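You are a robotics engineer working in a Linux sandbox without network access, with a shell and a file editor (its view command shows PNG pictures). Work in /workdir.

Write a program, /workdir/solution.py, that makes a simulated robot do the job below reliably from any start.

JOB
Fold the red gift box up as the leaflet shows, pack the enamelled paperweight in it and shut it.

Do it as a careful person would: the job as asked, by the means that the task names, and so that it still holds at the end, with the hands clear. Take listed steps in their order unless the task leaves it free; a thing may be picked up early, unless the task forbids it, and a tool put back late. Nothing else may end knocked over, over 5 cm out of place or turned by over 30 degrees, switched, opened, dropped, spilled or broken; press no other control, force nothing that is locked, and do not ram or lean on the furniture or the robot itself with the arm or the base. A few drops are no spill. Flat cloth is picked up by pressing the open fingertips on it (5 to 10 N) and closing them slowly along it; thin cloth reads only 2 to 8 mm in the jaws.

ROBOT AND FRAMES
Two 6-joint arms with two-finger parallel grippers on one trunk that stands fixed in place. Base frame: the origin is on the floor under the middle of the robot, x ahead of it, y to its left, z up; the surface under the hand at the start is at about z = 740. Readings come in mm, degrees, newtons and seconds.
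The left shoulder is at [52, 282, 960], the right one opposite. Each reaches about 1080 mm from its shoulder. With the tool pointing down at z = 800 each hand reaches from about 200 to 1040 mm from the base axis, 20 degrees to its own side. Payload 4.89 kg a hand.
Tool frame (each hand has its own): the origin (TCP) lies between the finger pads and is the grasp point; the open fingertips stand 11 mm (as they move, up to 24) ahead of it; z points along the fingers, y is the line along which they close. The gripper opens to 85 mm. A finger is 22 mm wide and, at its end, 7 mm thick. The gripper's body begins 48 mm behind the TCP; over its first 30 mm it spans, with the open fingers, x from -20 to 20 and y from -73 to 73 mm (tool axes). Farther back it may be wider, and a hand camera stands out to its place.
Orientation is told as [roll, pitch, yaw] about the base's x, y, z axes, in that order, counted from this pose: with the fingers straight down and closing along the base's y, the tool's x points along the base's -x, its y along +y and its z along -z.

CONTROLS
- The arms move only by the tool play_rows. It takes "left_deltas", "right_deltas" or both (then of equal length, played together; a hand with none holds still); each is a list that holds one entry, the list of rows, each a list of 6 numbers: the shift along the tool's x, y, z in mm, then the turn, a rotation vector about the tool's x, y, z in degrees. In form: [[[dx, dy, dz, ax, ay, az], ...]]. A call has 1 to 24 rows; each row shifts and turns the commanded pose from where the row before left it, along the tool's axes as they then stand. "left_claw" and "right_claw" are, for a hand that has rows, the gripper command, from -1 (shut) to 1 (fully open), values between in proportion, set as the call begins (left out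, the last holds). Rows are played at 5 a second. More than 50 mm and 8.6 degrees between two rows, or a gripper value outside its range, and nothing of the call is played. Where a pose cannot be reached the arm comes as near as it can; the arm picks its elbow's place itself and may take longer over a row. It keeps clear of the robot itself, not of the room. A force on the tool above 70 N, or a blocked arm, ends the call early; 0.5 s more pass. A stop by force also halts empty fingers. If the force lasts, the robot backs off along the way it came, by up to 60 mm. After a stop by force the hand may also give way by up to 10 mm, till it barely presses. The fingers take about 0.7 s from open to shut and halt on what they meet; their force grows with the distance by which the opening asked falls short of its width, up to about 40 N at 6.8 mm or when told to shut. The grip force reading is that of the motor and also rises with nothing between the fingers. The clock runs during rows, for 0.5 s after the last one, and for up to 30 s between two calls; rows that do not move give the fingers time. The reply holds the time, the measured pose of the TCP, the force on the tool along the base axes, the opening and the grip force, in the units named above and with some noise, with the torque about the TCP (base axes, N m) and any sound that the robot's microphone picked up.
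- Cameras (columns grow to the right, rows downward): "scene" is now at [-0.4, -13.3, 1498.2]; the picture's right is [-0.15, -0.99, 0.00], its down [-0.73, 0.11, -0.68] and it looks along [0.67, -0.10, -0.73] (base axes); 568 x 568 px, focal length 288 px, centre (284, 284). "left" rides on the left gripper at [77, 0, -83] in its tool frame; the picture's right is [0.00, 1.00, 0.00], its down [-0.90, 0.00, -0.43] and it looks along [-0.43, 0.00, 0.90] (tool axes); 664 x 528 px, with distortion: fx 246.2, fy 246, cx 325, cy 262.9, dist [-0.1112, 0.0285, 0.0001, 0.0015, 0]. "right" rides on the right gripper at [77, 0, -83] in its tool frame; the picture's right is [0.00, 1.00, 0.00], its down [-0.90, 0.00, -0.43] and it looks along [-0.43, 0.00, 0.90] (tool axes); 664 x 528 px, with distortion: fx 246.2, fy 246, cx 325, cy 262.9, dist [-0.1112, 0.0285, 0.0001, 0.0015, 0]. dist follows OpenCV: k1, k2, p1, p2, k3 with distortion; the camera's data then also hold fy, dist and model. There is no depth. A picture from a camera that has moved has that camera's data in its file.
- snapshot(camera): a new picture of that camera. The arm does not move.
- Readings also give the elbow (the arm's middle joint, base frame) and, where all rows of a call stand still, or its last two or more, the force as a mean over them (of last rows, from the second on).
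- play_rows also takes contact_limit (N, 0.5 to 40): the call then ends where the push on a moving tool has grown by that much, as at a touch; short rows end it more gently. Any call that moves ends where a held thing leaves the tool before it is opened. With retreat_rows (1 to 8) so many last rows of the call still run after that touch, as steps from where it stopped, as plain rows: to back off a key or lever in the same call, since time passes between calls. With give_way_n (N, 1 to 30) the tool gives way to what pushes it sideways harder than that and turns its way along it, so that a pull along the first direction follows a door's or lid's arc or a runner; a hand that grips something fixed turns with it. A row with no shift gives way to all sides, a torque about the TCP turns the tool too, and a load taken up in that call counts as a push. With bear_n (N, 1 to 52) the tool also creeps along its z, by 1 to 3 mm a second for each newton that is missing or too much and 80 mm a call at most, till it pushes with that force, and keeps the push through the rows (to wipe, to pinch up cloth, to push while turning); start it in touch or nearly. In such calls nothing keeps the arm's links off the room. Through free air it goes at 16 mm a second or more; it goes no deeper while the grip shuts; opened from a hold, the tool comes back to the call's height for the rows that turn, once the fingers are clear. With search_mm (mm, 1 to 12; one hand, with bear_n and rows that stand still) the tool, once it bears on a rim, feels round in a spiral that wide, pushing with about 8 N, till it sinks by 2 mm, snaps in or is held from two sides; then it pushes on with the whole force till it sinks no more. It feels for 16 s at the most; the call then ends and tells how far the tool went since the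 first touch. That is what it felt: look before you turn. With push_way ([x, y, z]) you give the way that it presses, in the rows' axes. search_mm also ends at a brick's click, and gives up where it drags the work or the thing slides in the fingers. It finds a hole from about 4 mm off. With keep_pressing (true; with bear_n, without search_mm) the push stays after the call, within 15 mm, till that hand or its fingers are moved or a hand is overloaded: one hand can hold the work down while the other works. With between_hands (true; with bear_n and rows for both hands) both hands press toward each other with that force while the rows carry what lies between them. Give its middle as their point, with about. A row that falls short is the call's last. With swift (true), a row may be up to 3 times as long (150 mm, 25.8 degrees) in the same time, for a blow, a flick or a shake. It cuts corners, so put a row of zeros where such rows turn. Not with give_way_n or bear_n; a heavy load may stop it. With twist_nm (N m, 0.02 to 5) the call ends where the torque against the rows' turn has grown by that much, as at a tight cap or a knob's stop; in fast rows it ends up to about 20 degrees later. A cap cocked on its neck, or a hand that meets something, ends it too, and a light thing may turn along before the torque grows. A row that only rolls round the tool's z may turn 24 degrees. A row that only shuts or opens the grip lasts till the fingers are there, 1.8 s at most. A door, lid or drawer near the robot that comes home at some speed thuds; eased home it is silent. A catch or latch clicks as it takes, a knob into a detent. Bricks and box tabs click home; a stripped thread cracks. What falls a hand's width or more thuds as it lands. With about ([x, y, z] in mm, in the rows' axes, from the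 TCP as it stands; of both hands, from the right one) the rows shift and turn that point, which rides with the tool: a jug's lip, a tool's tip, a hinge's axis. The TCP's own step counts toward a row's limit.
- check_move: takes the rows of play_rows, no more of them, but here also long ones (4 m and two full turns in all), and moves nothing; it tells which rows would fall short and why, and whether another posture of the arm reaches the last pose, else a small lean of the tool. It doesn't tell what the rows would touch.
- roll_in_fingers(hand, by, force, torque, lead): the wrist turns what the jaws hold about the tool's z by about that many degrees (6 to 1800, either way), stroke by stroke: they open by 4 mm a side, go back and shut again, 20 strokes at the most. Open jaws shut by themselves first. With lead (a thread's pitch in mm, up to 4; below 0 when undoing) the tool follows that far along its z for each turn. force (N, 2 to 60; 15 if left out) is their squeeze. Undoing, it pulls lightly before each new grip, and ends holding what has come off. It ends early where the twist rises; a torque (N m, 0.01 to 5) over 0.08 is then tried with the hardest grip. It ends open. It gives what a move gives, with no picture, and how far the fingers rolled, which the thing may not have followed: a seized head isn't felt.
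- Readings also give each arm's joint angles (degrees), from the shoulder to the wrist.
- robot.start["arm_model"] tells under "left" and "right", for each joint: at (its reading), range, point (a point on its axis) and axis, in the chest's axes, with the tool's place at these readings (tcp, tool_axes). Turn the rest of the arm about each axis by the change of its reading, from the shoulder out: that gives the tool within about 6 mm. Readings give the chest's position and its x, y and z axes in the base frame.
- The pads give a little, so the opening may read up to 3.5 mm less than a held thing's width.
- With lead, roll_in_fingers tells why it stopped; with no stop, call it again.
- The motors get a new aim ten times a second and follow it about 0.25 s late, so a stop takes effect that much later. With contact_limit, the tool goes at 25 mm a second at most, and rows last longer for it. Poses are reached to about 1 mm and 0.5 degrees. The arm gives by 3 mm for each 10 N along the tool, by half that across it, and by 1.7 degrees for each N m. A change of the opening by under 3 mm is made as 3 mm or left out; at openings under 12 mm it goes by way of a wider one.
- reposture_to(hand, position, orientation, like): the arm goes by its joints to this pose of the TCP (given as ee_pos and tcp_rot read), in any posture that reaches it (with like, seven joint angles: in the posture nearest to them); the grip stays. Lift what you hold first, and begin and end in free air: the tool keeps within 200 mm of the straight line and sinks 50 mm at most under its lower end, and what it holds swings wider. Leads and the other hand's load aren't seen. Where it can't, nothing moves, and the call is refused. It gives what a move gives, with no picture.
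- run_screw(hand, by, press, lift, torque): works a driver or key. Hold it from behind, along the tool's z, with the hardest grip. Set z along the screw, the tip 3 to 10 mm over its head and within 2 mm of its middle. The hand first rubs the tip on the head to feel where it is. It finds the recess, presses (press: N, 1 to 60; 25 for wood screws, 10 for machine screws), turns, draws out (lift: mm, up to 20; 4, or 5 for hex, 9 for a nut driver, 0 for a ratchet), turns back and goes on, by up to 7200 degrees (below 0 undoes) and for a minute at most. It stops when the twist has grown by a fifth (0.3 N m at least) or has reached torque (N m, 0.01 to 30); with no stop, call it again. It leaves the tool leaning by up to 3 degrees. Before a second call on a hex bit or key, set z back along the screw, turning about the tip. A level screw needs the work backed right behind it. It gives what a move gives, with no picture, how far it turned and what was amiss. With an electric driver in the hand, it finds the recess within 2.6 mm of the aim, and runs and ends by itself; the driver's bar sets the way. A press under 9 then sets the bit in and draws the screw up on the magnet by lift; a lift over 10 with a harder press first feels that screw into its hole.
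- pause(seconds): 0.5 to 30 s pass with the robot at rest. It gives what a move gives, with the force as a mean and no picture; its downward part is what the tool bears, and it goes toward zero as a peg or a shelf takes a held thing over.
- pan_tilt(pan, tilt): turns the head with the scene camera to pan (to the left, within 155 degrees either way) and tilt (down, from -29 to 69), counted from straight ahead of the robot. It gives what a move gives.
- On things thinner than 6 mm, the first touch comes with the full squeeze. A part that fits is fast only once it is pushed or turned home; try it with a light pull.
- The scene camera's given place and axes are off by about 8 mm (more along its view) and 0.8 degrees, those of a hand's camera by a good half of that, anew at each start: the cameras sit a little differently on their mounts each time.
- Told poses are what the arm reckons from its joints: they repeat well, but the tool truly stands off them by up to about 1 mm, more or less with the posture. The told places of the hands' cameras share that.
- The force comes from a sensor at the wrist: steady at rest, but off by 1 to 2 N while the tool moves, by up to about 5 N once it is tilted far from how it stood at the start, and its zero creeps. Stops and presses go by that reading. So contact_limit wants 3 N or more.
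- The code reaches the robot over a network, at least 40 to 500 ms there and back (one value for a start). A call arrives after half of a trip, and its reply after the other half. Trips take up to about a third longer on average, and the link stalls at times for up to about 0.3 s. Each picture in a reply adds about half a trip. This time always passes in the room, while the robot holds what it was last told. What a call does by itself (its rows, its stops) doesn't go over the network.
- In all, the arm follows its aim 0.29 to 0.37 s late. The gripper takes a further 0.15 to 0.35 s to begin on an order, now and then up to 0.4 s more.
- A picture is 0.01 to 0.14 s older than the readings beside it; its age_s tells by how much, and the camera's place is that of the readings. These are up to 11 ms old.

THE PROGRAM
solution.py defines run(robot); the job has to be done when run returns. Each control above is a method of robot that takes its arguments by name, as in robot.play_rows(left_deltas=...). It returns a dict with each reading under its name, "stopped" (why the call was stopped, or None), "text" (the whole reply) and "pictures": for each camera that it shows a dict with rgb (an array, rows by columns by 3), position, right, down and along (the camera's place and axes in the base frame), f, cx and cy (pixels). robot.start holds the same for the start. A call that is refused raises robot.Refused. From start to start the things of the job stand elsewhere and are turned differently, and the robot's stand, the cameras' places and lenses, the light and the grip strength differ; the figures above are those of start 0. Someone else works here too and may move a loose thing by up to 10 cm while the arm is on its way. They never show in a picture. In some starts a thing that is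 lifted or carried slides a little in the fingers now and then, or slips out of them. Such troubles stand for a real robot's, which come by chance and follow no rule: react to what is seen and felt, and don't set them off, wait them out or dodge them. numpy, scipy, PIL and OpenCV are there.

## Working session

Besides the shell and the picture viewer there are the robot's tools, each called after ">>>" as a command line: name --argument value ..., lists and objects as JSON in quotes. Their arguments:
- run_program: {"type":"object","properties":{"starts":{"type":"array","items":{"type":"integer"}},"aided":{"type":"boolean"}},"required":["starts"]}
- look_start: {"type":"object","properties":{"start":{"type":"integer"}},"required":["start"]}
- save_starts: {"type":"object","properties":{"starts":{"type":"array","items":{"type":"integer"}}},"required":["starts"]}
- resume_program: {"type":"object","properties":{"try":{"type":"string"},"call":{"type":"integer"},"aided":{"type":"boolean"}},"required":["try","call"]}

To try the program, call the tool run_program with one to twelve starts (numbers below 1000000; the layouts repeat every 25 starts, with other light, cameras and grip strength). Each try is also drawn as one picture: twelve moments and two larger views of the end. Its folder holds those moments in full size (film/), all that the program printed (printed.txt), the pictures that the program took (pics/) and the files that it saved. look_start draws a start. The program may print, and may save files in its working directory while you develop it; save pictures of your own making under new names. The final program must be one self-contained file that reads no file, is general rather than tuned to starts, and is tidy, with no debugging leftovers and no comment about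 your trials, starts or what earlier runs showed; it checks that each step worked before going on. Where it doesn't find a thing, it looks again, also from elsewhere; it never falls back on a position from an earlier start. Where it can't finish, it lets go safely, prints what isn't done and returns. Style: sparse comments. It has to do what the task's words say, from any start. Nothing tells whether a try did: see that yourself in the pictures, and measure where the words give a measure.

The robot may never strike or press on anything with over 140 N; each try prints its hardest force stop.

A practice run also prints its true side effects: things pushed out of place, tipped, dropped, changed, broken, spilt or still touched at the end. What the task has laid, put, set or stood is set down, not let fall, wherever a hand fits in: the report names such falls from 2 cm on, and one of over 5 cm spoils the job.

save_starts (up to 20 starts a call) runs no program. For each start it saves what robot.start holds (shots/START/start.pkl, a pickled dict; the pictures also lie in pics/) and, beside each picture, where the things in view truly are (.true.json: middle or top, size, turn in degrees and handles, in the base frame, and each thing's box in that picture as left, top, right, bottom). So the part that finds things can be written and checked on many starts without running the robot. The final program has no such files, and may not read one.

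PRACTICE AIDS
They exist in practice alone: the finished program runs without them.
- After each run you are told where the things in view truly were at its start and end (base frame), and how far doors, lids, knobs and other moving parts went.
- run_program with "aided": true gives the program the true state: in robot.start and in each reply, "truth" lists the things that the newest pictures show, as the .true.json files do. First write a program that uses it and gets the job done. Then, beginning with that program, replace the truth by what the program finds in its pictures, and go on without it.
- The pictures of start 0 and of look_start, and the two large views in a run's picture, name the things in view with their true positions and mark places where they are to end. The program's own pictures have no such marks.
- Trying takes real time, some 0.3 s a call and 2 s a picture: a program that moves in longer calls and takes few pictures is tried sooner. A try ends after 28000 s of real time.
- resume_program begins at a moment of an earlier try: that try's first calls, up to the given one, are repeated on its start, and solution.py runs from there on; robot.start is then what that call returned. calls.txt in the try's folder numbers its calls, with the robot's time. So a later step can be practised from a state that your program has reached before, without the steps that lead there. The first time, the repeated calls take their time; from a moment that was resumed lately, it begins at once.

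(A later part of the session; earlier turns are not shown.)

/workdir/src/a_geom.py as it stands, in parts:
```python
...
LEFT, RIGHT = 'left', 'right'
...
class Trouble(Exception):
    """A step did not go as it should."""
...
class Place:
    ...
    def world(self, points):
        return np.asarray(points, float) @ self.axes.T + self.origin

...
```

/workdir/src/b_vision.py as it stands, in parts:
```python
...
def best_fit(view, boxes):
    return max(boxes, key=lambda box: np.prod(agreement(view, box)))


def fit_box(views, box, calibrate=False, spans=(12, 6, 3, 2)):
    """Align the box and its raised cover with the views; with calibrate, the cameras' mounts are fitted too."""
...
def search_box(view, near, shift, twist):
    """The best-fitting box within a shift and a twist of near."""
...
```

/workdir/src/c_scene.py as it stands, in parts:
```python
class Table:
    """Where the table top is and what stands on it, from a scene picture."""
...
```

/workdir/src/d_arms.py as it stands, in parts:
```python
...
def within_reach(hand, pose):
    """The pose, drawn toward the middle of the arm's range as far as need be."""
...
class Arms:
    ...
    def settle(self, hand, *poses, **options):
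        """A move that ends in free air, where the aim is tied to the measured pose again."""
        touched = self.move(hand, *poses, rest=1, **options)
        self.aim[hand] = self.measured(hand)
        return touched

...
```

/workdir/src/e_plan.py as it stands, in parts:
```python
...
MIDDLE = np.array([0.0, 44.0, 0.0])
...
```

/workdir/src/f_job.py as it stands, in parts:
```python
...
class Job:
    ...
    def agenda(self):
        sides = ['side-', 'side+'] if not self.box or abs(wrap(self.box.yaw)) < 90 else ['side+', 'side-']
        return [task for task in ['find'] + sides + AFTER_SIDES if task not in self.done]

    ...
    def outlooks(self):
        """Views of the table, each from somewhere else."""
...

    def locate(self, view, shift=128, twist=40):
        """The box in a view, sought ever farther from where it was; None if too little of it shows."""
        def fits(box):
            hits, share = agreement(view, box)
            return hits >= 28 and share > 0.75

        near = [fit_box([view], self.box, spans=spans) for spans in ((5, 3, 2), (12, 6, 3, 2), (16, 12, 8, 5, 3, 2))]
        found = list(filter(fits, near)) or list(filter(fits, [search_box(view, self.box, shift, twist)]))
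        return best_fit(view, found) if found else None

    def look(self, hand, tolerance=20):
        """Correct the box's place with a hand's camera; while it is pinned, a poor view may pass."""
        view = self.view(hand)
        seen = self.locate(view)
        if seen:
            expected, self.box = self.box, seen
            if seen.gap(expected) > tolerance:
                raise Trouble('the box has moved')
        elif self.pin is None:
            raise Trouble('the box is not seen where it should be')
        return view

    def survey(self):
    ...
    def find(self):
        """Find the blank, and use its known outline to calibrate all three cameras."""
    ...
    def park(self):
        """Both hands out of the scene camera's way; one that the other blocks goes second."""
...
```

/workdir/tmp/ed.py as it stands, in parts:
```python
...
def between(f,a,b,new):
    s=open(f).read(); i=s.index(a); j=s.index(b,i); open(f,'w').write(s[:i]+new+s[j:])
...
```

```bash
cd /workdir && cat dev.py build.sh last.sh res.sh tmp/drop.py tmp/drops.txt; ls runs | tail -20
```

```text
# ======== development overlay ========
import pickle, os, time, traceback
np.set_printoptions(precision=1, suppress=True, linewidth=220)
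RESUME = None
STOP_AFTER = None
ONCE = False
_T = {}
_print=print; _NOTES=[]
def print(*a,**k):
    with open('log.txt','a') as f: _print(*a,**k,file=f)
    t=' '.join(map(str,a))
    if t and not t.startswith((' ','*','got')): _NOTES.append(t[:70])
_SH = {'left side':'side-','right side':'side+','left front ear':'front ear-','right front ear':'front ear+','left back ear':'back ear-','right back ear':'back ear+','left lid wing':'wing-','right lid wing':'wing+','lid flap':'flap'}
def _short(n): return ''.join(w[0] for w in n.rstrip('+-').split())+(n[-1] if n[-1] in '+-' else '') if n!='flap' else 'fl'
def _truth(r):
    t=r.get('truth')
    if t:
        t=t['things'] if isinstance(t,dict) else t
        for x in t:
            n=x['name'].replace('red gift box ',''); _T[_SH.get(n,n)]=x
        _T['fresh']={_SH.get(x['name'].replace('red gift box ',''),x['name'].replace('red gift box ','')) for x in t}
def _angs(): return ' '.join(f"{_short(n)}={_T[n]['now']:.0f}" for n in PANELS if n in _T and abs(_T[n].get('now',0))>.6)
_LAST={}
def _changes():
    out=[]
    for n in PANELS:
        if n in _T and abs(_T[n].get('now',0)-_LAST.get(n,0))>1.5: _LAST[n]=_T[n]['now']; out.append(f"{_short(n)}={_LAST[n]:.0f}")
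    w=_T.get('enamelled paperweight')
    if w and np.linalg.norm(np.subtract(w['centre'],_LAST.get('w',0)))>2: _LAST['w']=w['centre']; out.append(f"pw{np.round(w['centre'])}")
    return ' '.join(out)
def _true_box():
    b=_T.get('red gift box')
    if not b: return None
    P=[(0,0)];Q=[b['centre'][:2]]
    for n in ('side-','side+','front wall','back wall'):
        if n in _T['fresh']: P.append(PANELS[n][1][:2]);Q.append(_T[n]['pivot'][:2])
    P=np.array(P,float);Q=np.array(Q,float); a=[np.radians(b['yaw'])]
    if len(P)>2:
        H=(P-P.mean(0)).T@(Q-Q.mean(0)); a.append(np.arctan2(H[0,1]-H[1,0],H[0,0]+H[1,1]))
    yaw=np.degrees(np.angle(np.exp(1j*np.array(a)).sum()))
    return Place(*(Q-P@turn([0,0,yaw])[:2,:2].T).mean(0),yaw,TABLE)
def _err(box):
    t=_true_box()
    return '' if t is None else f"err{t.local(box.origin)[:2]}{wrap(box.yaw-t.yaw):.1f}"
class _Robot:
    def __init__(s,r): s._r=r; s.start=r.start; s.Refused=r.Refused; s.n=0; s.pics=0; s.clock=0; s.top=0
    def __getattr__(s,k):
        f=getattr(s._r,k)
        def g(**a):
            r=f(**a); _truth(r); s.n+=1; s.clock=r.get('clock',s.clock)
            if r.get('stopped') and 'as was asked' not in r['stopped']: print('   STOP',r['stopped'][:110])
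            for l in r['text'].splitlines():
                if l.startswith('heard'): print('  ',l,f'[{s.clock:.0f}]')
            return r
        return g
_look,_do,_move,_find,_survey=Job.look,Job.do,Arms.move,Job.find,Job.survey
_J=[None]; _LK=[]
def _save(job,view,tag):
    d=dict(job.__dict__); keep=dict(mounts=job.mounts,angles=job.box.angles,loose=job.box.loose)
    keep['box']=(*job.box.origin[:2],job.box.yaw); keep['camera']=view.name; keep['truth']={k:v for k,v in _T.items()}
    keep['position']=view.position; keep['tag']=tag
    pickle.dump(keep,open(f'look_{job.robot.n:03d}.pkl','wb'))
def look(self,hand,**k):
    b=self.box; v0=self.view; got=[]
    self.view=lambda c:(got.append(v0(c)),got[-1])[1]
    try: return _look(self,hand,**k)
    finally:
        del self.view
        h,s=agreement(got[0],self.box)
        _LK.append(f"{hand[0]}{self.robot.n}:{h}/{s:.2f} d{self.box.gap(b):.0f} {_err(self.box)}"+''.join(f" {_short(n)}{self.box.angles[n]-_T[n]['now']:+.0f}" for n in SWAYING if n in self.box.angles and n in _T)); _save(self,got[0],self.agenda()[0])
def do(self,task):
    _J[0]=self; _LK.clear(); t0=self.robot.clock
    st={k:v for k,v in self.__dict__.items() if k not in('robot','arms','box','table')}
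    if self.box: st['angles'],st['loose']=self.box.angles,self.box.loose
    st['box']=self.box and (*self.box.origin[:2],self.box.yaw); st['table']=self.table and self.table.__dict__; st['aim']=self.arms.aim
    pickle.dump(st,open(f"state_{task.replace(' ','_')}_{t0:.0f}.pkl",'wb'))
    try: _do(self,task)
    except Trouble as e:
        if ONCE: print('TROUBLE',e); raise SystemExit
        raise
    finally:
        est=' '.join(f'{_short(n)}={a:.0f}' for n,a in (self.box.angles if self.box else {}).items() if n in (task,'side'+task[-1]) or (task in('shut','flap') and n in SWAYING))
        print(f"* {task} [{t0:.1f}-{self.robot.clock:.0f}] box{self.box.origin[:2].round() if self.box else ''}{self.box.yaw if self.box else 0:.0f} est {est} | true {_angs()}")
        if _LK: print('    ',' ; '.join(_LK))
    if task==STOP_AFTER: raise SystemExit
def move(self,hand,*p,**k):
    try: return _move(self,hand,*p,**k)
    finally:
        j=_J[0]
        if j and j.box and j.agenda():
            print(f"      @{self.robot.n} {hand[0]} {j.box.local(self.measured(hand)[:3])} F{self.force(hand)@j.box.axes} w{self.width(hand):.0f}",_changes())
def find(self):
    _find(self); print('   calib',{k:v.round(1).tolist() for k,v in self.mounts.items()},_err(self.box),'edge',round(self.table.edge))
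def survey(self):
    _survey(self); print('   survey',self.box.origin[:2].round(),round(self.box.yaw),_err(self.box))
Job.look,Job.do,Arms.move,Job.find,Job.survey=look,do,move,find,survey
for _n in('carry','slide'):
    def _w(f,n):
        def g(self,goal,*a):
            print(f'   {n} {self.box.origin[:2].round()}{self.box.yaw:.0f} -> {goal.origin[:2]}{goal.yaw:.0f}',end=' ')
            try: f(self,goal,*a)
            finally: print(f'got {self.box.origin[:2].round()}{self.box.yaw:.0f}')
        return g
    setattr(Job,_n,_w(getattr(Job,_n),_n))
_fw=find_weight
def find_weight(view,table,near,shift,*a):
    p=_fw(view,table,near,shift,*a); w=_T.get('enamelled paperweight')
    print('   weight',view.name,p and p.lie,w and w.get('tilt'),p and p.origin[:2].round(),(p.origin[:2]-w['centre'][:2],round(wrap(2*(p.yaw-w['yaw']))/2)) if p and w else '')
    return p
_init,_run=Job.__init__,run
def init(self,robot):
    _init(self,robot)
    if RESUME:
        st=pickle.load(open(RESUME,'rb')); self.arms.aim=st.pop('aim')
        st['box']=Box(*st['box'],st.pop('angles'),st.pop('loose')); t=Table.__new__(Table); t.__dict__.update(st['table']); st['table']=t
        self.__dict__.update(st); robot.clock=robot.start['clock']
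Job.__init__=init
def run(robot):
    try: _run(_Robot(robot))
    except SystemExit: pass
    except Exception: print(traceback.format_exc()); _print(traceback.format_exc()[-500:])
    _print(' | '.join(_NOTES)); _print(_angs())
#!/bin/bash
# build.sh final | build.sh dev ['extra python lines']
cd /workdir; cat src/[a-f]_*.py > solution.py
if [ "$1" = dev ]; then cat dev.py >> solution.py; echo "$2" >> solution.py; fi
python3 -c "import ast;ast.parse(open('solution.py').read())" && python3 -m pyflakes solution.py 2>/dev/null | head
d=$(ls -d /workdir/runs/${1}* | tail -1); grep -v "^      @" $d/log.txt | cut -c1-${2:-200}
#!/bin/bash
# res.sh RUN STATEPATTERN 'extra' : builds the dev program and prints the call to resume from
cd /workdir; d=$(ls -d runs/$1*); f=$(ls $d/state_$2*.pkl | head -1); t=$(echo $f | sed 's/.*_\([0-9]*\).pkl/\1/')
./build.sh dev "RESUME='/workdir/$f'; $3"
echo $d $f; awk -v t=$t '{if ($2>t-3 && $2<t+3) print}' $d/calls.txt
import glob as _g
DROPS='/workdir/tmp/drops.txt'
def _pop():
    l=open(DROPS).read().split(); open(DROPS,'w').write(' '.join(l[1:])); return float(l[0])
_mv=Arms.move; _D=[None]
def move2(self,hand,*p,**k):
    j=_J[0]
    if _D[0] is None and k.get('carrying') and j.agenda()[0]=='pack' and len(p)>5:
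        y=_D[0]=_pop(); print('drop at',y)
        here=p[-2]+np.r_[j.box.axes@[0,y-j.box.local(p[-2][:3])[1],0],0,0,0]
        _mv(self,hand,*p[:-2],here,**k)
        _mv(self,hand,here+np.r_[j.box.axes@[0,14,0],0,0,0],step=14,opening=62,rest=3); self.grip(hand,0)
        print('landed',j.box.local(_T['enamelled paperweight']['centre']).round(),{a:b for a,b in _T['enamelled paperweight'].items() if a in('size','yaw','tilt')})
        if PICS_ONLY:
            self.grip(hand,75)
            for spot,h in (((0,-40,0,180),180),((0,-40,0,180),130),((0,y,0,180),75)):
                self.settle(hand,at_height(j.box.pose(*spot),h)); j.view(hand)
            j.park(); j.view('scene')
            w=_T['enamelled paperweight']; print('landed',j.box.local(w['centre']).round()); print(' ',w)
            pickle.dump(dict(mounts=j.mounts,box=(*j.box.origin[:2],j.box.yaw),w=w),open('drop.pkl','wb'))
            raise SystemExit
        raise Trouble('test drop')
    return _mv(self,hand,*p,**k)
Arms.move=move2
_i2=Job.__init__
def init2(self,robot):
    global RESUME
    if robot.start['clock']>5:
        fs=_g.glob(AUTO); RESUME=min(fs,key=lambda f:abs(float(f[:-4].split('_')[-1])-robot.start['clock']))
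    _i2(self,robot)
Job.__init__=init2
-72 -42 -50 -82 -45
053_start10
053_start13
053_start14
053_start15
053_start17
053_start9
054_start9
055_start0
055_start17
055_start3
055_start4
055_start7
055_start8
056_start0
057_start0
058_start8
059_start8
060_start8
061_start0
062_start8
```

```bash
cd /workdir && tail -3 solution.py; timeout 550 python3 tmp/t14.py 2>&1 | tail -40
```

```text
    except Exception: print(traceback.format_exc()); _print(traceback.format_exc()[-500:])
    _print(' | '.join(_NOTES)); _print(_angs())
AUTO='/workdir/runs/055_*/state_pack_*.pkl'; PICS_ONLY=False; STOP_AFTER='pack'; exec(open('/workdir/tmp/drop.py').read())
multiprocessing.pool.RemoteTraceback: 
"""
Traceback (most recent call last):
  File "/workdir/tmp/t14.py", line 18, in one
    try: job.make_room()
         ~~~~~~~~~~~~~^^
  File "<string>", line 1000, in make_room
AttributeError: 'Job' object has no attribute 'dropped'
"""

The above exception was the direct cause of the following exception:

Traceback (most recent call last):
  File "/workdir/tmp/t14.py", line 25, in <module>
    for l in p.map(one,[int(a) for a in sys.argv[1:]] or range(25)): print(l)
             ~~~~~^^^^^^^^^^^^^^^^^^^^^^^^^^^^^^^^^^^^^^^^^^^^^^^^^
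AttributeError: 'Job' object has no attribute 'dropped'
```

```bash
cd /workdir && cat tmp/t14.py
```

```text
import sys,glob,pickle,json
src=''.join(open(f).read() for f in sorted(glob.glob('/workdir/src/[a-f]_*.py'))); exec(src)
from multiprocessing import Pool
def one(s):
    st=pickle.load(open(f'shots/{s}/start.pkl','rb'))
    v=View('scene',st['pictures']['scene'],np.zeros(6)); box=find_blank(v); table=Table(v,box)
    job=Job.__new__(Job); job.box,job.table,job.done,job.margin=box,table,['find'],5; out=[f'{s}: {box.origin[:2].round()}{box.yaw:.0f}']
    job.let_go=lambda:None
    def carry(goal,ends):
        hand,grip,way=plan_carry(table,job.box,goal,ends,14)
        r=min(reach(hand,p.pose(*grip)) for p in [job.box]+way)
        job.box=job.box.moved(goal); out.append(f'C{goal.origin[:2].round()}{goal.yaw:.0f}(r{r:.0f})')
    def slide(goal):
        d=goal.origin-job.box.origin; d*=min(1,54/np.linalg.norm(d)); job.box=Box(*(job.box.origin+d)[:2],job.box.yaw); out.append(f'S{job.box.origin[:2].round()}')
    job.carry,job.slide=carry,slide
    while job.agenda():
        t=job.agenda()[0]
        try: job.make_room()
        except Trouble as e: out.append('!!'+str(e))
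        sp=best_leeway(table,t,job.box.origin[None,:2],job.box.yaw)[0]
        if sp<10: out.append(f'{t}:{sp:.0f}')
        job.done.append(t); job.box.angles.update({'front wall':dict(zip(ROLL,(90,88,92))),'back wall':RAISED,'flap':{'flap':57}}.get(t,{t:90} if t in PANELS else {}))
    return ' '.join(out)
with Pool(4) as p:
    for l in p.map(one,[int(a) for a in sys.argv[1:]] or range(25)): print(l)
```

```bash
cd /workdir && sed -i "s/job.let_go=lambda:None/job.let_go=lambda:None; job.dropped=False/" tmp/t14.py && timeout 570 python3 tmp/t14.py 2>&1 | tail -40
```

```text
0: [771. 137.]-39 C[672.  60.]0(r166)
1: [705.  59.]148 C[624.  90.]0(r93)
2: [813.  82.]-27 S[776.  70.] C[704.  60.]-5(r187)
3: [761. -87.]10 C[664. -50.]0(r163)
4: [729.  58.]-113 C[688.  30.]0(r28)
5: [763.  40.]-176 C[712.  50.]-10(r76)
6: [773.  49.]7 C[680.  40.]0(r184)
7: [830. 148.]6 S[800. 120.] C[696.  80.]-10(r195)
8: [856. 162.]-15 S[814. 128.] side-:5 C[712.  80.]-10(r197)
9: [795. 111.]44 C[608. 230.]-5(r148) C[608. 230.]-10(r223) C[648. 210.]5(r202)
10: [788.   5.]-23 C[680.  40.]0(r162)
11: [510. 108.]-10
12: [392.   3.]16 C[472.  50.]-10(r180)
13: [827.   6.]-165 S[800.  30.] C[736.  30.]-5(r23) C[736.  40.]-10(r215) front ear+:10 C[752. 100.]5(r154)
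14: [753.  97.]28 C[672.  60.]0(r202)
15: [685.  16.]-112 C[680.  20.]0(r70)
16: [806. 135.]58 C[728. 110.]-15(r128) side+:7 C[728.  50.]-10(r203)
17: [381. 146.]-39 S[378.  92.] C[392.  70.]-20(r291) C[464. 300.]-5(r121)
18: [457. 141.]-37 C[528. 160.]0(r173)
19: [841. -13.]-53 C[720. 100.]-15(r103) side+:9 front ear+:10 back ear+:9 back ear-:9 wing+:6
20: [759. 107.]-21 C[672.  60.]0(r166)
21: [876.  19.]128 S[832.   0.] C[744.  50.]-10(r12) C[736.  50.]-10(r204) front ear+:6 front ear-:6 C[760.  90.]15(r125)
22: [742. -71.]-174 C[680. -20.]0(r97)
23: [765.  84.]34 C[680.  40.]0(r175)
24: [764. 105.]-118 C[696.  20.]0(r83)
```

>>> resume_program --try "055_start0" --call 336 --aided true

```text
start 0: the program ran to its end; ended at 832 s after 135 calls; force stops 0; side effects: none; picture: runs/063_start0/film.png
truly, at the start (base frame, mm): red gift box middle [761.0, 145.0, 741.0], turned -38.0 degrees; enamelled paperweight middle [756.0, -298.0, 751.0], turned 126.0 degrees; red gift box inside top [762.0, 146.0, 743.0], turned -38.0 degrees; red gift box left side middle [671.0, 214.0, 741.0], turned to 0.0 degrees (shut 90.0, open 0.0); red gift box left back ear middle [719.0, 275.0, 741.0], turned to 0.0 degrees (shut 90.0, open 0.0); red gift box left front ear middle [622.0, 151.0, 741.0], turned to -0.0 degrees (shut 90.0, open 0.0); red gift box left lid wing middle [773.0, 329.0, 741.0], turned to 0.0 degrees (shut 90.0, open 0.0); red gift box back wall middle [808.0, 207.0, 741.0], turned to -0.0 degrees (shut 90.0, open 0.0); red gift box front wall middle [713.0, 83.0, 741.0], turned to -0.0 degrees (shut 90.0, open 0.0); red gift box wall top middle [698.0, 63.0, 741.0], turned to -0.0 degrees (shut 90.0, open 0.0); red gift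 box lid middle [853.0, 265.0, 741.0], turned to -0.0 degrees (shut 90.0, open 0.0); red gift box inner wall middle [683.0, 44.0, 741.0], turned to -0.0 degrees (shut 90.0, open 0.0); red gift box lid flap middle [895.0, 319.0, 741.0], turned to 0.0 degrees (shut 90.0, open 0.0); red gift box right side middle [850.0, 76.0, 741.0], turned to 0.0 degrees (shut 90.0, open 0.0); red gift box right back ear middle [897.0, 137.0, 741.0], turned to 0.0 degrees (shut 90.0, open 0.0); red gift box right front ear middle [801.0, 12.0, 741.0], turned to -0.0 degrees (shut 90.0, open 0.0)
truly, at the end (base frame, mm): red gift box middle [670.0, 133.0, 741.0], turned 2.0 degrees; enamelled paperweight middle [671.0, 134.0, 754.0], turned -177.0 degrees; red gift box inside top [670.0, 134.0, 743.0], turned 2.0 degrees; red gift box wall top middle [672.0, 79.0, 785.0], turned to 81.8 degrees (shut 90.0, open 0.0); red gift box inner wall middle [672.0, 83.0, 764.0], turned to 97.2 degrees (shut 90.0, open 0.0); red gift box front wall middle [672.0, 76.0, 763.0], turned to 89.4 degrees (shut 90.0, open 0.0); red gift box left front ear middle [608.0, 77.0, 763.0], turned to 89.5 degrees (shut 90.0, open 0.0); red gift box right side middle [762.0, 137.0, 763.0], turned to 88.6 degrees (shut 90.0, open 0.0); red gift box left side middle [579.0, 129.0, 763.0], turned to 89.8 degrees (shut 90.0, open 0.0); red gift box right back ear middle [735.0, 189.0, 763.0], turned to 89.8 degrees (shut 90.0, open 0.0); red gift box lid middle [665.0, 258.0, 807.0], turned to 0.4 degrees (shut 90.0, open 0.0); red gift box left back ear middle [601.0, 183.0, 763.0], turned to 90.4 degrees (shut 90.0, open 0.0); red gift box lid flap middle [664.0, 291.0, 860.0], turned to 56.0 degrees (shut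 90.0, open 0.0); red gift box right lid wing middle [752.0, 252.0, 820.0], turned to 91.3 degrees (shut 90.0, open 0.0); red gift box left lid wing middle [580.0, 245.0, 820.0], turned to 94.8 degrees (shut 90.0, open 0.0); red gift box back wall middle [667.0, 205.0, 756.0], turned to 43.6 degrees (shut 90.0, open 0.0)
truly, parts that move: red gift box left side turns from 90 (shut) to 0 (open) degrees: 0 at the start, 0 to 89.8 on the way, 89.8 at the end; red gift box left back ear turns from 90 (shut) to 0 (open) degrees: 0 at the start, 0 to 90.4 on the way, 90.4 at the end; red gift box left front ear turns from 90 (shut) to 0 (open) degrees: -0 at the start, -0 to 89.5 on the way, 89.5 at the end; red gift box left lid wing turns from 90 (shut) to 0 (open) degrees: 0 at the start, 0 to 94.8 on the way, 94.8 at the end; red gift box back wall turns from 90 (shut) to 0 (open) degrees: -0 at the start, -0 to 43.7 on the way, 43.6 at the end; red gift box front wall turns from 90 (shut) to 0 (open) degrees: -0 at the start, -0 to 89.4 on the way, 89.4 at the end; red gift box wall top turns from 90 (shut) to 0 (open) degrees: -0 at the start, -0 to 81.8 on the way, 81.8 at the end; red gift box lid turns from 90 (shut) to 0 (open) degrees: -0 at the start, -0 to 0.8 on the way, 0.4 at the end
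drop at -72.0 | landed [ -0. -72.  21.] {'size': [130.0, 42.0, 22.0], 'yaw': -178.0, ' | pack: test drop | pack: the box has moved | pack: the box has moved
fw=89 wt=82 iw=97 bw=44 fl=56 s+=89 be+=90 w+=91 s-=90 fe-=90 be-=90 w-=95
```

```bash
cd /workdir && cut -c1-200 runs/063_start0/log.txt | grep -v "^      @" | sed 's/| true.*//'; grep "pw\[" runs/063_start0/log.txt | cut -c1-150
```

```text
   weight right None 0 None 
   weight scene upright 0 [ 759. -304.] (array([ 2.6, -6.3]), 0)
   weight right upright 0 [ 757. -297.] (array([0.9, 1.1]), 0)
   weight right upright 0 [ 756. -297.] (array([-0.5,  1.4]), 0)
   weight right upright 0 [ 756. -297.] (array([0.1, 0.6]), 0)
   weight right upright 0 [ 756. -297.] (array([0.1, 0.6]), 0)
   weight right upright 0 [679. -66.] (array([ 1.7, -0.3]), -1)
   weight right upright 0 [678. -66.] (array([ 0.7, -0.4]), 0)
   weight right upright 0 [678. -66.] (array([ 0.7, -0.4]), -1)
   weight right upright 0 [678. -66.] (array([ 0.7, -0.4]), -1)
drop at -72.0
landed [ -0. -72.  21.] {'size': [130.0, 42.0, 22.0], 'yaw': -178.0, 'tilt': 90}
* pack [636.3-706] box[673.  73.]2 est  
     r4:117/0.93 d4 err[1.  0.1]0.2 bw+5 l-7 ; r35:115/0.94 d1 err[ 0.8 -0.7]0.1 bw+6 l-9
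pack: test drop
   survey [673.  47.] -2 err[  0.5 -28.1]-3.3
* pack [723.3-727] box[673.  74.]3 est  
     r63:108/0.92 d36 err[ 1.6 -1.3]1.1 bw+7 l-9
pack: the box has moved
   survey [673.  62.] 10 err[  1.1 -13.8]8.1
* pack [731.4-738] box[673.  74.]3 est  
     r70:107/0.95 d27 err[ 1.5 -1.2]1.0 bw+7 l-9
pack: the box has moved
   survey [672.  72.] 3 err[-0.1 -3.9]1.4
   weight right on edge 90 [675.   2.] (array([-0.3,  0.8]), 0)
   carry [673.  75.]3 -> [670.6 131.7]3       @80 l [-222.3  441.8  200. ] F[ 0.6 -0.3  0.2] w85 
got [672. 132.]2
   weight right on edge 90 [673.   7.] (array([-2. ,  5.5]), 1)
   weight right on edge 90 [674.   3.] (array([-0.8,  1.6]), 0)
   weight right on edge 90 [674.   3.] (array([-0.8,  1.6]), 0)
   weight right on edge 90 [674.   2.] (array([-0.8,  0.6]), -1)
   weight right upright 0 [677.  10.] (array([-0.2,  0.3]), 0)
   weight right upright 0 [678.  10.] (array([0.8, 0.4]), 0)
   weight right upright 0 [677.  10.] (array([-0.2,  0.3]), 0)
   weight right upright 0 [677.  10.] (array([-0.2,  0.3]), 0)
   weight right upright 0 [672. 134.] (array([1.4, 0.4]), 0)
* pack [743.4-832] box[671. 132.]3 est  
     r78:103/0.94 d4 err[ 1.7 -0.6]1.0 bw+6 l-7 ; r83:111/0.89 d2 err[ 1.5 -0.6]0.2 bw+3 l+0 ; r92:126/0.82 d2 err[ 1.9 -0.8]0.2 bw+2 l+1 ; r95:117/0.95 d2 err[ 0.2 -0.4]0.5 bw+6 l-8 ; r115:115/0.98 d
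      @2 r [ -1.5  13.5 156. ] F[-0.4 -1.   0.8] w0 fw=89 wt=82 iw=97 bw=44 fl=56 s+=89 be+=90 w+=91 s-=90 fe-=90 be-=90 w-=95 pw[ 756. -298.  751.]
      @28 r [  -1.2 -139.7   16.2] F[ 0.3 -0.1 -1.7] w42 pw[677. -66. 763.]
      @29 r [  -0.7 -139.8    4.4] F[-0.4  0.  -1.3] w42 pw[677. -66. 751.]
      @47 r [  0.4 -71.9  54.9] F[-0.5 -0.2 -1.8] w42 pw[675.   1. 802.]
      @48 r [  0.2 -58.1  55.3] F[0.  0.  0.2] w62 pw[675.   1. 761.]
      @108 r [  -0.3 -156.3   16.1] F[-0.4  0.6 -1.7] w22 pw[678. -24. 774.]
      @109 r [  -0.8 -156.5    3.8] F[ 0.   0.2 -1.4] w22 pw[678. -24. 761.]
      @111 r [   0.1 -123.7   34.5] F[-0.1 -0.3 -0.2] w36 pw[677.  10. 751.]
      @128 r [-0.1  1.1 41.7] F[-0.5 -0.4 -1.4] w42 pw[670. 133. 788.]
      @129 r [0.7 1.6 7.5] F[-0.5  0.1 -1.6] w42 pw[671. 134. 754.]
```

```bash
cd /workdir && cat > tmp/e5.py <<'EOF'
import sys; sys.path.insert(0,'tmp'); from ed import *
sub(F,'''    def locate(self, view, shift=128, twist=40):
        """The box in a view, sought ever farther from where it was; None if too little of it shows."""
''','''    def locate(self, view, guess, shift=128, twist=40):
        """The box in a view, sought ever farther from a guess; None if too little of it shows."""
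''')
sub(F,'''        near = [fit_box([view], self.box, spans=spans) for spans in ((5, 3, 2), (12, 6, 3, 2), (16, 12, 8, 5, 3, 2))]
        found = list(filter(fits, near)) or list(filter(fits, [search_box(view, self.box, shift, twist)]))''',
'''        near = [fit_box([view], guess, spans=spans) for spans in ((5, 3, 2), (12, 6, 3, 2), (16, 12, 8, 5, 3, 2))]
        found = list(filter(fits, near)) or list(filter(fits, [search_box(view, guess, shift, twist)]))''')
sub(F,"seen = self.locate(view)\n        if seen:\n            expected","seen = self.locate(view, self.box)\n        if seen:\n            expected")
between(F,"    def survey(self):","    def find(self):",'''    def survey(self):
        """Find the box again, first from afar and then from above."""
        for view in self.outlooks():
            rough = self.locate(view, self.box) or self.locate(view, self.box, 200, 180) or self.box
            scene = view if view.name == 'scene' else self.view('scene')
            hand = LEFT if rough.origin[1] > 0 else RIGHT
            self.arms.settle(hand, within_reach(hand, np.r_[rough.world(MIDDLE) + [-50, 0, 210], 180, 0, 0]), opening=85)
            above = self.view(hand)
            seen = list(filter(None, (self.locate(above, guess) for guess in (rough, self.box))))
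            if seen:
                self.box = best_fit(above, seen)
                if self.agenda()[0] not in ('pack', 'shut'):
                    self.table = Table(scene, self.box)
                return
            self.park()
        raise Trouble('the box is not to be seen')

''')
EOF
python3 tmp/e5.py; grep -n "def find(self)" -B3 -A2 src/f_job.py; ./build.sh dev "AUTO='/workdir/runs/055_*/state_pack_*.pkl'; PICS_ONLY=False; STOP_AFTER='pack'; exec(open('/workdir/tmp/drop.py').read())"; cat tmp/drops.txt
```

```text
89-            self.park()
90-        raise Trouble('the box is not to be seen')
91-
92:    def find(self):
93-        """Find the blank, and use its known outline to calibrate all three cameras."""
94-        for mount in self.mounts.values():
-42 -50 -82 -45
```

>>> resume_program --try "055_start8" --call 353 --aided true

```text
start 8: the program ran to its end; ended at 739 s after 68 calls; force stops 0; side effects: enamelled paperweight was let fall 5 cm into its place; picture: runs/064_start8/film.png
truly, at the start (base frame, mm): red gift box middle [830.0, 138.0, 741.0], turned -15.0 degrees; enamelled paperweight middle [792.0, -258.0, 751.0], turned 105.0 degrees; red gift box inside top [831.0, 140.0, 743.0], turned -15.0 degrees; red gift box left back ear middle [741.0, 242.0, 741.0], turned to 0.0 degrees (shut 90.0, open 0.0); red gift box left side middle [721.0, 168.0, 741.0], turned to 0.0 degrees (shut 90.0, open 0.0); red gift box left lid wing middle [771.0, 313.0, 741.0], turned to 0.0 degrees (shut 90.0, open 0.0); red gift box left front ear middle [700.0, 90.0, 741.0], turned to -0.0 degrees (shut 90.0, open 0.0); red gift box back wall middle [850.0, 214.0, 741.0], turned to -0.0 degrees (shut 90.0, open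 0.0); red gift box lid middle [869.0, 285.0, 741.0], turned to -0.0 degrees (shut 90.0, open 0.0); red gift box front wall middle [810.0, 63.0, 741.0], turned to -0.0 degrees (shut 90.0, open 0.0); red gift box lid flap middle [887.0, 351.0, 741.0], turned to 0.0 degrees (shut 90.0, open 0.0); red gift box wall top middle [804.0, 39.0, 741.0], turned to -0.0 degrees (shut 90.0, open 0.0)
truly, at the end (base frame, mm): red gift box middle [699.0, 37.0, 741.0], turned -3.0 degrees; enamelled paperweight middle [696.0, 44.0, 754.0], turned -178.0 degrees; red gift box inside top [699.0, 39.0, 743.0], turned -3.0 degrees; red gift box wall top middle [696.0, -16.0, 785.0], turned to 84.7 degrees (shut 90.0, open 0.0); red gift box inner wall middle [696.0, -12.0, 764.0], turned to 94.3 degrees (shut 90.0, open 0.0); red gift box front wall middle [696.0, -20.0, 763.0], turned to 89.3 degrees (shut 90.0, open 0.0); red gift box right side middle [790.0, 33.0, 763.0], turned to 89.0 degrees (shut 90.0, open 0.0); red gift box left side middle [607.0, 42.0, 763.0], turned to 89.9 degrees (shut 90.0, open 0.0); red gift box right back ear middle [768.0, 87.0, 763.0], turned to 90.3 degrees (shut 90.0, open 0.0); red gift box left back ear middle [634.0, 93.0, 763.0], turned to 91.5 degrees (shut 90.0, open 0.0); red gift box back wall middle [702.0, 111.0, 755.0], turned to 39.0 degrees (shut 90.0, open 0.0); red gift box lid middle [705.0, 167.0, 801.0], turned to 0.5 degrees (shut 90.0, open 0.0); red gift box right lid wing middle [791.0, 155.0, 815.0], turned to 90.7 degrees (shut 90.0, open 0.0); red gift box left lid wing middle [618.0, 163.0, 815.0], turned to 91.5 degrees (shut 90.0, open 0.0); red gift box lid flap middle [706.0, 205.0, 851.0], turned to 56.5 degrees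 (shut 90.0, open 0.0)
truly, parts that move: red gift box left back ear turns from 90 (shut) to 0 (open) degrees: 0 at the start, 0 to 91.5 on the way, 91.5 at the end; red gift box left side turns from 90 (shut) to 0 (open) degrees: 0 at the start, 0 to 89.9 on the way, 89.9 at the end; red gift box left lid wing turns from 90 (shut) to 0 (open) degrees: 0 at the start, 0 to 91.5 on the way, 91.5 at the end; red gift box left front ear turns from 90 (shut) to 0 (open) degrees: -0 at the start, -0 to 89.5 on the way, 89.5 at the end; red gift box back wall turns from 90 (shut) to 0 (open) degrees: -0 at the start, -0 to 39 on the way, 39 at the end; red gift box lid turns from 90 (shut) to 0 (open) degrees: -0 at the start, -0 to 0.9 on the way, 0.5 at the end; red gift box front wall turns from 90 (shut) to 0 (open) degrees: -0 at the start, -0 to 89.3 on the way, 89.3 at the end; red gift box lid flap turns from 90 (shut) to 0 (open) degrees: 0 at the start, 0 to 56.5 on the way, 56.5 at the end
drop at -42.0 | landed [-4.  6. 14.] {'size': [130.0, 42.0, 22.0], 'yaw': -178.0, 'til | pack: test drop
fw=89 wt=85 iw=94 bw=39 fl=56 s+=89 be+=90 w+=91 s-=90 fe-=90 be-=92 w-=92
```

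>>> resume_program --try "055_start0" --call 336 --aided true

```text
start 0: the program ran to its end; ended at 867 s after 171 calls; force stops 0; side effects: enamelled paperweight was let fall 3 cm into its place; picture: runs/065_start0/film.png
truly, at the start (base frame, mm): red gift box middle [761.0, 145.0, 741.0], turned -38.0 degrees; enamelled paperweight middle [756.0, -298.0, 751.0], turned 126.0 degrees; red gift box inside top [762.0, 146.0, 743.0], turned -38.0 degrees; red gift box left side middle [671.0, 214.0, 741.0], turned to 0.0 degrees (shut 90.0, open 0.0); red gift box left back ear middle [719.0, 275.0, 741.0], turned to 0.0 degrees (shut 90.0, open 0.0); red gift box left front ear middle [622.0, 151.0, 741.0], turned to -0.0 degrees (shut 90.0, open 0.0); red gift box left lid wing middle [773.0, 329.0, 741.0], turned to 0.0 degrees (shut 90.0, open 0.0); red gift box back wall middle [808.0, 207.0, 741.0], turned to -0.0 degrees (shut 90.0, open 0.0); red gift box front wall middle [713.0, 83.0, 741.0], turned to -0.0 degrees (shut 90.0, open 0.0); red gift box wall top middle [698.0, 63.0, 741.0], turned to -0.0 degrees (shut 90.0, open 0.0); red gift box lid middle [853.0, 265.0, 741.0], turned to -0.0 degrees (shut 90.0, open 0.0); red gift box inner wall middle [683.0, 44.0, 741.0], turned to -0.0 degrees (shut 90.0, open 0.0); red gift box lid flap middle [895.0, 319.0, 741.0], turned to 0.0 degrees (shut 90.0, open 0.0); red gift box right side middle [850.0, 76.0, 741.0], turned to 0.0 degrees (shut 90.0, open 0.0); red gift box right back ear middle [897.0, 137.0, 741.0], turned to 0.0 degrees (shut 90.0, open 0.0); red gift box right front ear middle [801.0, 12.0, 741.0], turned to -0.0 degrees (shut 90.0, open 0.0)
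truly, at the end (base frame, mm): red gift box middle [672.0, 88.0, 741.0], turned 1.0 degrees; enamelled paperweight middle [675.0, 53.0, 764.0], turned -179.0 degrees; red gift box inside top [672.0, 90.0, 743.0], turned 1.0 degrees; red gift box left lid wing middle [585.0, 203.0, 820.0], turned to 94.7 degrees (shut 90.0, open 0.0); red gift box lid flap middle [670.0, 247.0, 859.0], turned to 55.9 degrees (shut 90.0, open 0.0); red gift box lid middle [671.0, 213.0, 807.0], turned to 0.4 degrees (shut 90.0, open 0.0); red gift box left back ear middle [604.0, 140.0, 763.0], turned to 90.4 degrees (shut 90.0, open 0.0); red gift box left side middle [581.0, 87.0, 763.0], turned to 89.8 degrees (shut 90.0, open 0.0); red gift box right lid wing middle [757.0, 205.0, 820.0], turned to 91.2 degrees (shut 90.0, open 0.0); red gift box back wall middle [671.0, 160.0, 756.0], turned to 43.4 degrees (shut 90.0, open 0.0)
truly, parts that move: red gift box left side turns from 90 (shut) to 0 (open) degrees: 0 at the start, 0 to 89.8 on the way, 89.8 at the end; red gift box left back ear turns from 90 (shut) to 0 (open) degrees: 0 at the start, 0 to 90.4 on the way, 90.4 at the end; red gift box left front ear turns from 90 (shut) to 0 (open) degrees: -0 at the start, -0 to 89.6 on the way, 89.5 at the end; red gift box left lid wing turns from 90 (shut) to 0 (open) degrees: 0 at the start, 0 to 94.8 on the way, 94.7 at the end; red gift box back wall turns from 90 (shut) to 0 (open) degrees: -0 at the start, -0 to 43.7 on the way, 43.4 at the end; red gift box front wall turns from 90 (shut) to 0 (open) degrees: -0 at the start, -0 to 89.8 on the way, 89.3 at the end; red gift box wall top turns from 90 (shut) to 0 (open) degrees: -0 at the start, -0 to 83.7 on the way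, 83.5 at the end; red gift box lid turns from 90 (shut) to 0 (open) degrees: -0 at the start, -0 to 0.8 on the way, 0.4 at the end
pack: the paperweight slipped out | drop at -50.0 | landed [ -0. -34.  24.] {'size': [130.0, 42.0, 22.0], 'yaw': -178.0, ' | pack: test drop | pack: the right hand met something on its way down | pack: the fingers missed the paperweight | pack: the fingers missed the paperweight | Not done: pack, shut
fw=89 wt=84 iw=96 bw=43 fl=56 s+=89 be+=90 w+=91 s-=90 fe-=90 be-=90 w-=95
```

```bash
cd /workdir && for r in 064 065; do ./last.sh $r 220 | sed 's/| true.*//'; done; grep -A200 "drop at" runs/065_start0/log.txt | grep -v "^     r" | cut -c1-130 | head -90
```

```text
   weight right None 0 None 
   weight scene upright 0 [ 790. -259.] (array([-1.9, -1.5]), 0)
   weight right upright 0 [ 794. -258.] (array([ 1.9, -0.5]), -1)
   weight right upright 0 [ 793. -256.] (array([1.2, 2.5]), -1)
   weight right upright 0 [ 793. -256.] (array([1.2, 2.5]), -1)
   weight right upright 0 [ 793. -256.] (array([1.2, 2.5]), -1)
   weight right upright 0 [ 696. -102.] (array([1.4, 0.6]), -1)
   weight right upright 0 [ 696. -102.] (array([1.4, 0.6]), -1)
   weight right upright 0 [ 695. -102.] (array([0.4, 0.7]), -1)
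   weight right upright 0 [ 695. -102.] (array([0.4, 0.7]), -1)
drop at -42.0
landed [-4.  6. 14.] {'size': [130.0, 42.0, 22.0], 'yaw': -178.0, 'tilt': 180}
* pack [654.0-722] box[700.  38.]-3 est  
     r4:130/0.96 d2 err[1.9 0.2]0.1 bw+3 l-4 ; r36:132/0.96 d0 err[1.8 0.3]0.1 bw+2 l-3
pack: test drop
   survey [700.  36.] -3 err[ 1.6 -1.1]-0.4
   weight right upside down 180 [699.  46.] (array([3.2, 1.7]), -3)
* pack [732.4-739] box[700.  37.]-3 est  
     r68:132/0.96 d2 err[ 1.5 -0.2]-0.0 bw+2 l-2
   weight right None 0 None 
   weight scene upright 0 [ 759. -304.] (array([ 2.6, -6.3]), 0)
   weight right upright 0 [ 757. -298.] (array([ 0.7, -0.3]), 0)
   weight right upright 0 [ 756. -297.] (array([-0.5,  1.4]), 0)
   weight right upright 0 [ 756. -297.] (array([0.1, 0.6]), 0)
   weight right upright 0 [ 756. -297.] (array([0.1, 0.6]), 0)
* pack [636.3-678] box[674.  73.]2 est  
     r4:115/0.95 d3 err[2.1 0.2]0.5 bw+4 l-7
pack: the paperweight slipped out
   survey [673.  72.] 2 err[ 1.2 -1.1]-0.0
   weight right upright 0 [695. -85.] (array([-1.2,  0.2]), -1)
   weight right upright 0 [695. -84.] (array([-1. ,  1.2]), 0)
   weight right upright 0 [695. -85.] (array([-1.2,  0.2]), -1)
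   weight right upright 0 [696. -84.] (array([0. , 0.9]), 0)
   weight right upright 0 [679. -69.] (array([ 1.3, -0.7]), 0)
   weight right upright 0 [678. -68.] (array([0.3, 0.3]), 0)
   weight right upright 0 [678. -68.] (array([0.3, 0.3]), 0)
   weight right upright 0 [678. -68.] (array([0.3, 0.3]), 0)
drop at -50.0
landed [ -0. -34.  24.] {'size': [130.0, 42.0, 22.0], 'yaw': -178.0, 'tilt': 90}
* pack [688.1-748] box[673.  72.]2 est  
     r44:114/0.95 d1 err[ 1.3 -0.3]0.3 bw+6 l-9 ; r66:114/0.94 d0 err[ 1.6 -0.4]0.3 bw+7 l-10
pack: test drop
   survey [673.  72.] 2 err[ 1.  -0.9]-0.1
   weight right on edge 90 [676.  37.] (array([ 2.1, -1.1]), 0)
   weight right on edge 90 [675.  37.] (array([ 1.1, -1.1]), 0)
   weight right on edge 90 [675.  37.] (array([ 1.1, -1.1]), -1)
   weight right on edge 90 [676.  38.] (array([ 2.1, -0.1]), -3)
* pack [759.3-779] box[672.  72.]2 est  
     r98:117/0.96 d1 err[ 0.2 -0.7]0.1 bw+5 l-8
pack: the right hand met something on its way down
   survey [673.  73.] 1 err[ 0.5 -1. ]-0.0
   weight right on edge 90 [676.  40.] (array([0.9, 1.4]), 2)
   weight right on edge 90 [675.  39.] (array([-0.1,  0.4]), 2)
   weight right on edge 90 [676.  38.] (array([ 0.9, -0.6]), -1)
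   weight right on edge 90 [676.  38.] (array([ 0.9, -0.6]), -1)
* pack [789.6-819] box[673.  73.]1 est  
     r124:116/0.96 d1 err[ 0.9 -0.6]0.4 bw+5 l-8
pack: the fingers missed the paperweight
   survey [673.  80.] 0 err[ 0.6 -1.1]0.2
   weight right on edge 90 [677.  45.] (array([ 1.4, -0.6]), 1)
   weight right on edge 90 [676.  47.] (array([0.3, 1.3]), 3)
   weight right on edge 90 [676.  45.] (array([ 0.2, -0.7]), 0)
   weight right on edge 90 [677.  45.] (array([ 1.2, -0.7]), 1)
* pack [830.1-860] box[673.  80.]1 est  
     r152:118/0.94 d1 err[ 0.4 -0.6]0.5 bw+6 l-9
pack: the fingers missed the paperweight
Not done: pack, shut
drop at -50.0
      @80 r [  0.6 -50.4  54.8] F[-0.1 -0.6 -1.6] w42 pw[675.  22. 802.]
      @81 r [  0.  -36.4  54.9] F[-0.4 -0.1 -0.1] w62 pw[674.  38. 764.]
      @82 r [  0.  -36.4  54.9] F[-0.5 -0.3 -0.1] w0 
landed [ -0. -34.  24.] {'size': [130.0, 42.0, 22.0], 'yaw': -178.0, 'tilt': 90}
      @83 r [  0.  -36.4  54.9] F[-0.4  0.1 -0.2] w56 
* pack [688.1-748] box[673.  72.]2 est  | true fw=89 wt=82 iw=97 bw=44 fl=56 s+=89 be+=90 w+=91 s-=90 fe-=90 be-=90 w-=95
pack: test drop
      @85 r [  0.9 -36.6 179.8] F[0.  0.2 0. ] w56 
      @87 r [-259.  -432.6  290.8] F[-0.1  0.5 -0.3] w56 
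      @89 l [-232.7  306.6  290.3] F[ 1.1 -0.1 -0.4] w85 
      @92 l [-49.9  41.2 209.9] F[ 0.6 -0.7  0.2] w85 
   survey [673.  72.] 2 err[ 1.  -0.9]-0.1
      @95 l [-231.9  341.7  199.8] F[ 0.7 -0.5  0.4] w85 
      @97 r [  0.9 -40.2 179.2] F[-0.2  0.2  0. ] w76 
   weight right on edge 90 [676.  37.] (array([ 2.1, -1.1]), 0)
      @99 l [-228.3  402.3  200.2] F[ 0.2 -0.3  0.2] w85 
      @100 r [  2.8 -35.5 180.1] F[-0.4  0.   0.2] w76 
      @101 r [  3.1 -35.5 130.2] F[-0.2  0.2  0. ] w76 
   weight right on edge 90 [675.  37.] (array([ 1.1, -1.1]), 0)
      @103 r [  1.1 -34.9  60. ] F[-0.5 -0.2  0.1] w76 
   weight right on edge 90 [675.  37.] (array([ 1.1, -1.1]), -1)
      @105 r [  2.5 -35.2  45. ] F[-0.2 -0.2  0.2] w76 
   weight right on edge 90 [676.  38.] (array([ 2.1, -0.1]), -3)
      @107 r [  2.7 -34.3  48.4] F[-0.1 -0.2  0.3] w44 
      @108 r [  2.8 -34.2  48.4] F[-0.  -0.2  0.1] w44 
      @109 r [  3.1 -34.4  39.8] F[-0.1 -0.2  1.7] w45 
* pack [759.3-779] box[672.  72.]2 est  | true fw=89 wt=82 iw=97 bw=44 fl=56 s+=89 be+=90 w+=91 s-=90 fe-=90 be-=90 w-=95
pack: the right hand met something on its way down
      @111 r [  2.6 -34.3 179.6] F[-0.3  0.1  0. ] w44 
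      @113 r [-257.7 -433.2  288.3] F[-0.2  0.3  0.2] w44 
      @115 l [-231.8  305.3  289.9] F[ 0.5 -0.4 -0.3] w85 
      @118 l [-49.5  41.8 209.5] F[0.3 0.1 0.1] w85 
   survey [673.  73.] 1 err[ 0.5 -1. ]-0.0
      @121 l [-237.9  338.3  202. ] F[ 0.4 -0.5  0. ] w85 
      @123 r [ -0.6 -40.1 178.5] F[-0.1 -0.3  0.2] w76 
   weight right on edge 90 [676.  40.] (array([0.9, 1.4]), 2)
      @125 l [-234.7  398.4  199.6] F[ 0.4 -0.3  0.2] w85 
      @126 r [  2.2 -33.4 180.3] F[-0.3 -0.1  0.3] w76 
      @127 r [  1.4 -33.4 130.6] F[ 0.2 -0.   0.2] w76 
   weight right on edge 90 [675.  39.] (array([-0.1,  0.4]), 2)
      @129 r [  1.5 -33.3  60. ] F[-0.3  0.2  0.8] w76 
   weight right on edge 90 [676.  38.] (array([ 0.9, -0.6]), -1)
      @131 r [  2.2 -35.2  45.1] F[ 0.1 -0.3  0.5] w76 
   weight right on edge 90 [676.  38.] (array([ 0.9, -0.6]), -1)
      @133 r [  2.1 -35.4  47. ] F[-0.4 -0.1  0.1] w44 
      @134 r [  2.2 -35.4  47.1] F[-0.3  0.   0. ] w44 
      @135 r [  2.  -34.8   6.6] F[-0.3 -0.4  0.4] w44 pw[675.  40. 764.]
      @136 r [  1.9 -34.9   7.1] F[-1.1  0.1  3.2] w31 pw[676.  43. 764.]
      @137 r [  2.  -34.9   6.2] F[-0.1 -0.4  0.3] w44 pw[676.  46. 764.]
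* pack [789.6-819] box[673.  73.]1 est  | true fw=89 wt=83 iw=96 bw=44 fl=56 s+=89 be+=90 w+=91 s-=90 fe-=90 be-=90 w-=95
pack: the fingers missed the paperweight
      @139 r [  1.3 -35.  179.5] F[-0.6 -0.4  0. ] w44 
      @141 r [-251.4 -439.   287.5] F[-0.3  0.3 -0.1] w44 
      @143 l [-237.3  302.5  289.7] F[ 0.2 -0.6 -0.1] w85 
      @146 l [-48.6  49.1 210.4] F[ 0.1 -0.3 -0.3] w85 
   survey [673.  80.] 0 err[ 0.6 -1.1]0.2
      @149 l [-242.5  334.4  201.9] F[ 0.6 -0.5  0.1] w85 
      @151 r [  0.7 -39.9 179.8] F[-0.5 -0.5  0.1] w75 
   weight right on edge 90 [677.  45.] (array([ 1.4, -0.6]), 1)
      @153 l [-239.5  396.3  199.6] F[ 0.6 -0.2  0.4] w85 
      @154 r [  3.5 -36.1 180.5] F[-0.4 -0.3  0.1] w75 
      @155 r [  3.6 -35.8 130.1] F[-0.4  0.3  0.4] w75 
   weight right on edge 90 [676.  47.] (array([0.3, 1.3]), 3)
      @157 r [  2.5 -33.1  60.6] F[-0.3  0.   0.7] w75 
   weight right on edge 90 [676.  45.] (array([ 0.2, -0.7]), 0)
      @159 r [  3.7 -35.6  44.6] F[-0.4  0.2  0.3] w75 
   weight right on edge 90 [677.  45.] (array([ 1.2, -0.7]), 1)
      @161 r [  3.9 -35.2  48.4] F[-0.5  0.2 -0.2] w44 
      @162 r [  3.9 -35.2  48.3] F[-0.3  0.2 -0.4] w44 
      @163 r [  3.7 -35.4   7.1] F[ 0.1 -0.   0.2] w44 
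      @164 r [  4.1 -34.7   7.3] F[-0.3 -0.7  1.8] w31 wt=84 pw[675.  50. 764.]
      @165 r [  4.  -34.7   7.4] F[-0.1 -0.2  0.4] w44 iw=96 pw[675.  53. 764.]
* pack [830.1-860] box[673.  80.]1 est  | true fw=89 wt=84 iw=96 bw=43 fl=56 s+=89 be+=90 w+=91 s-=90 fe-=90 be-=90 w-=95
pack: the fingers missed the paperweight
Not done: pack, shut
      @167 r [  3.6 -35.7 179.7] F[-0.  -0.5 -0.2] w44 
      @169 r [-247.9 -447.2  288.5] F[-0.7  0.4  0.1] w44 
      @171 l [-239.2  292.   289.7] F[ 0.8 -0.7  0.3] w85 
```

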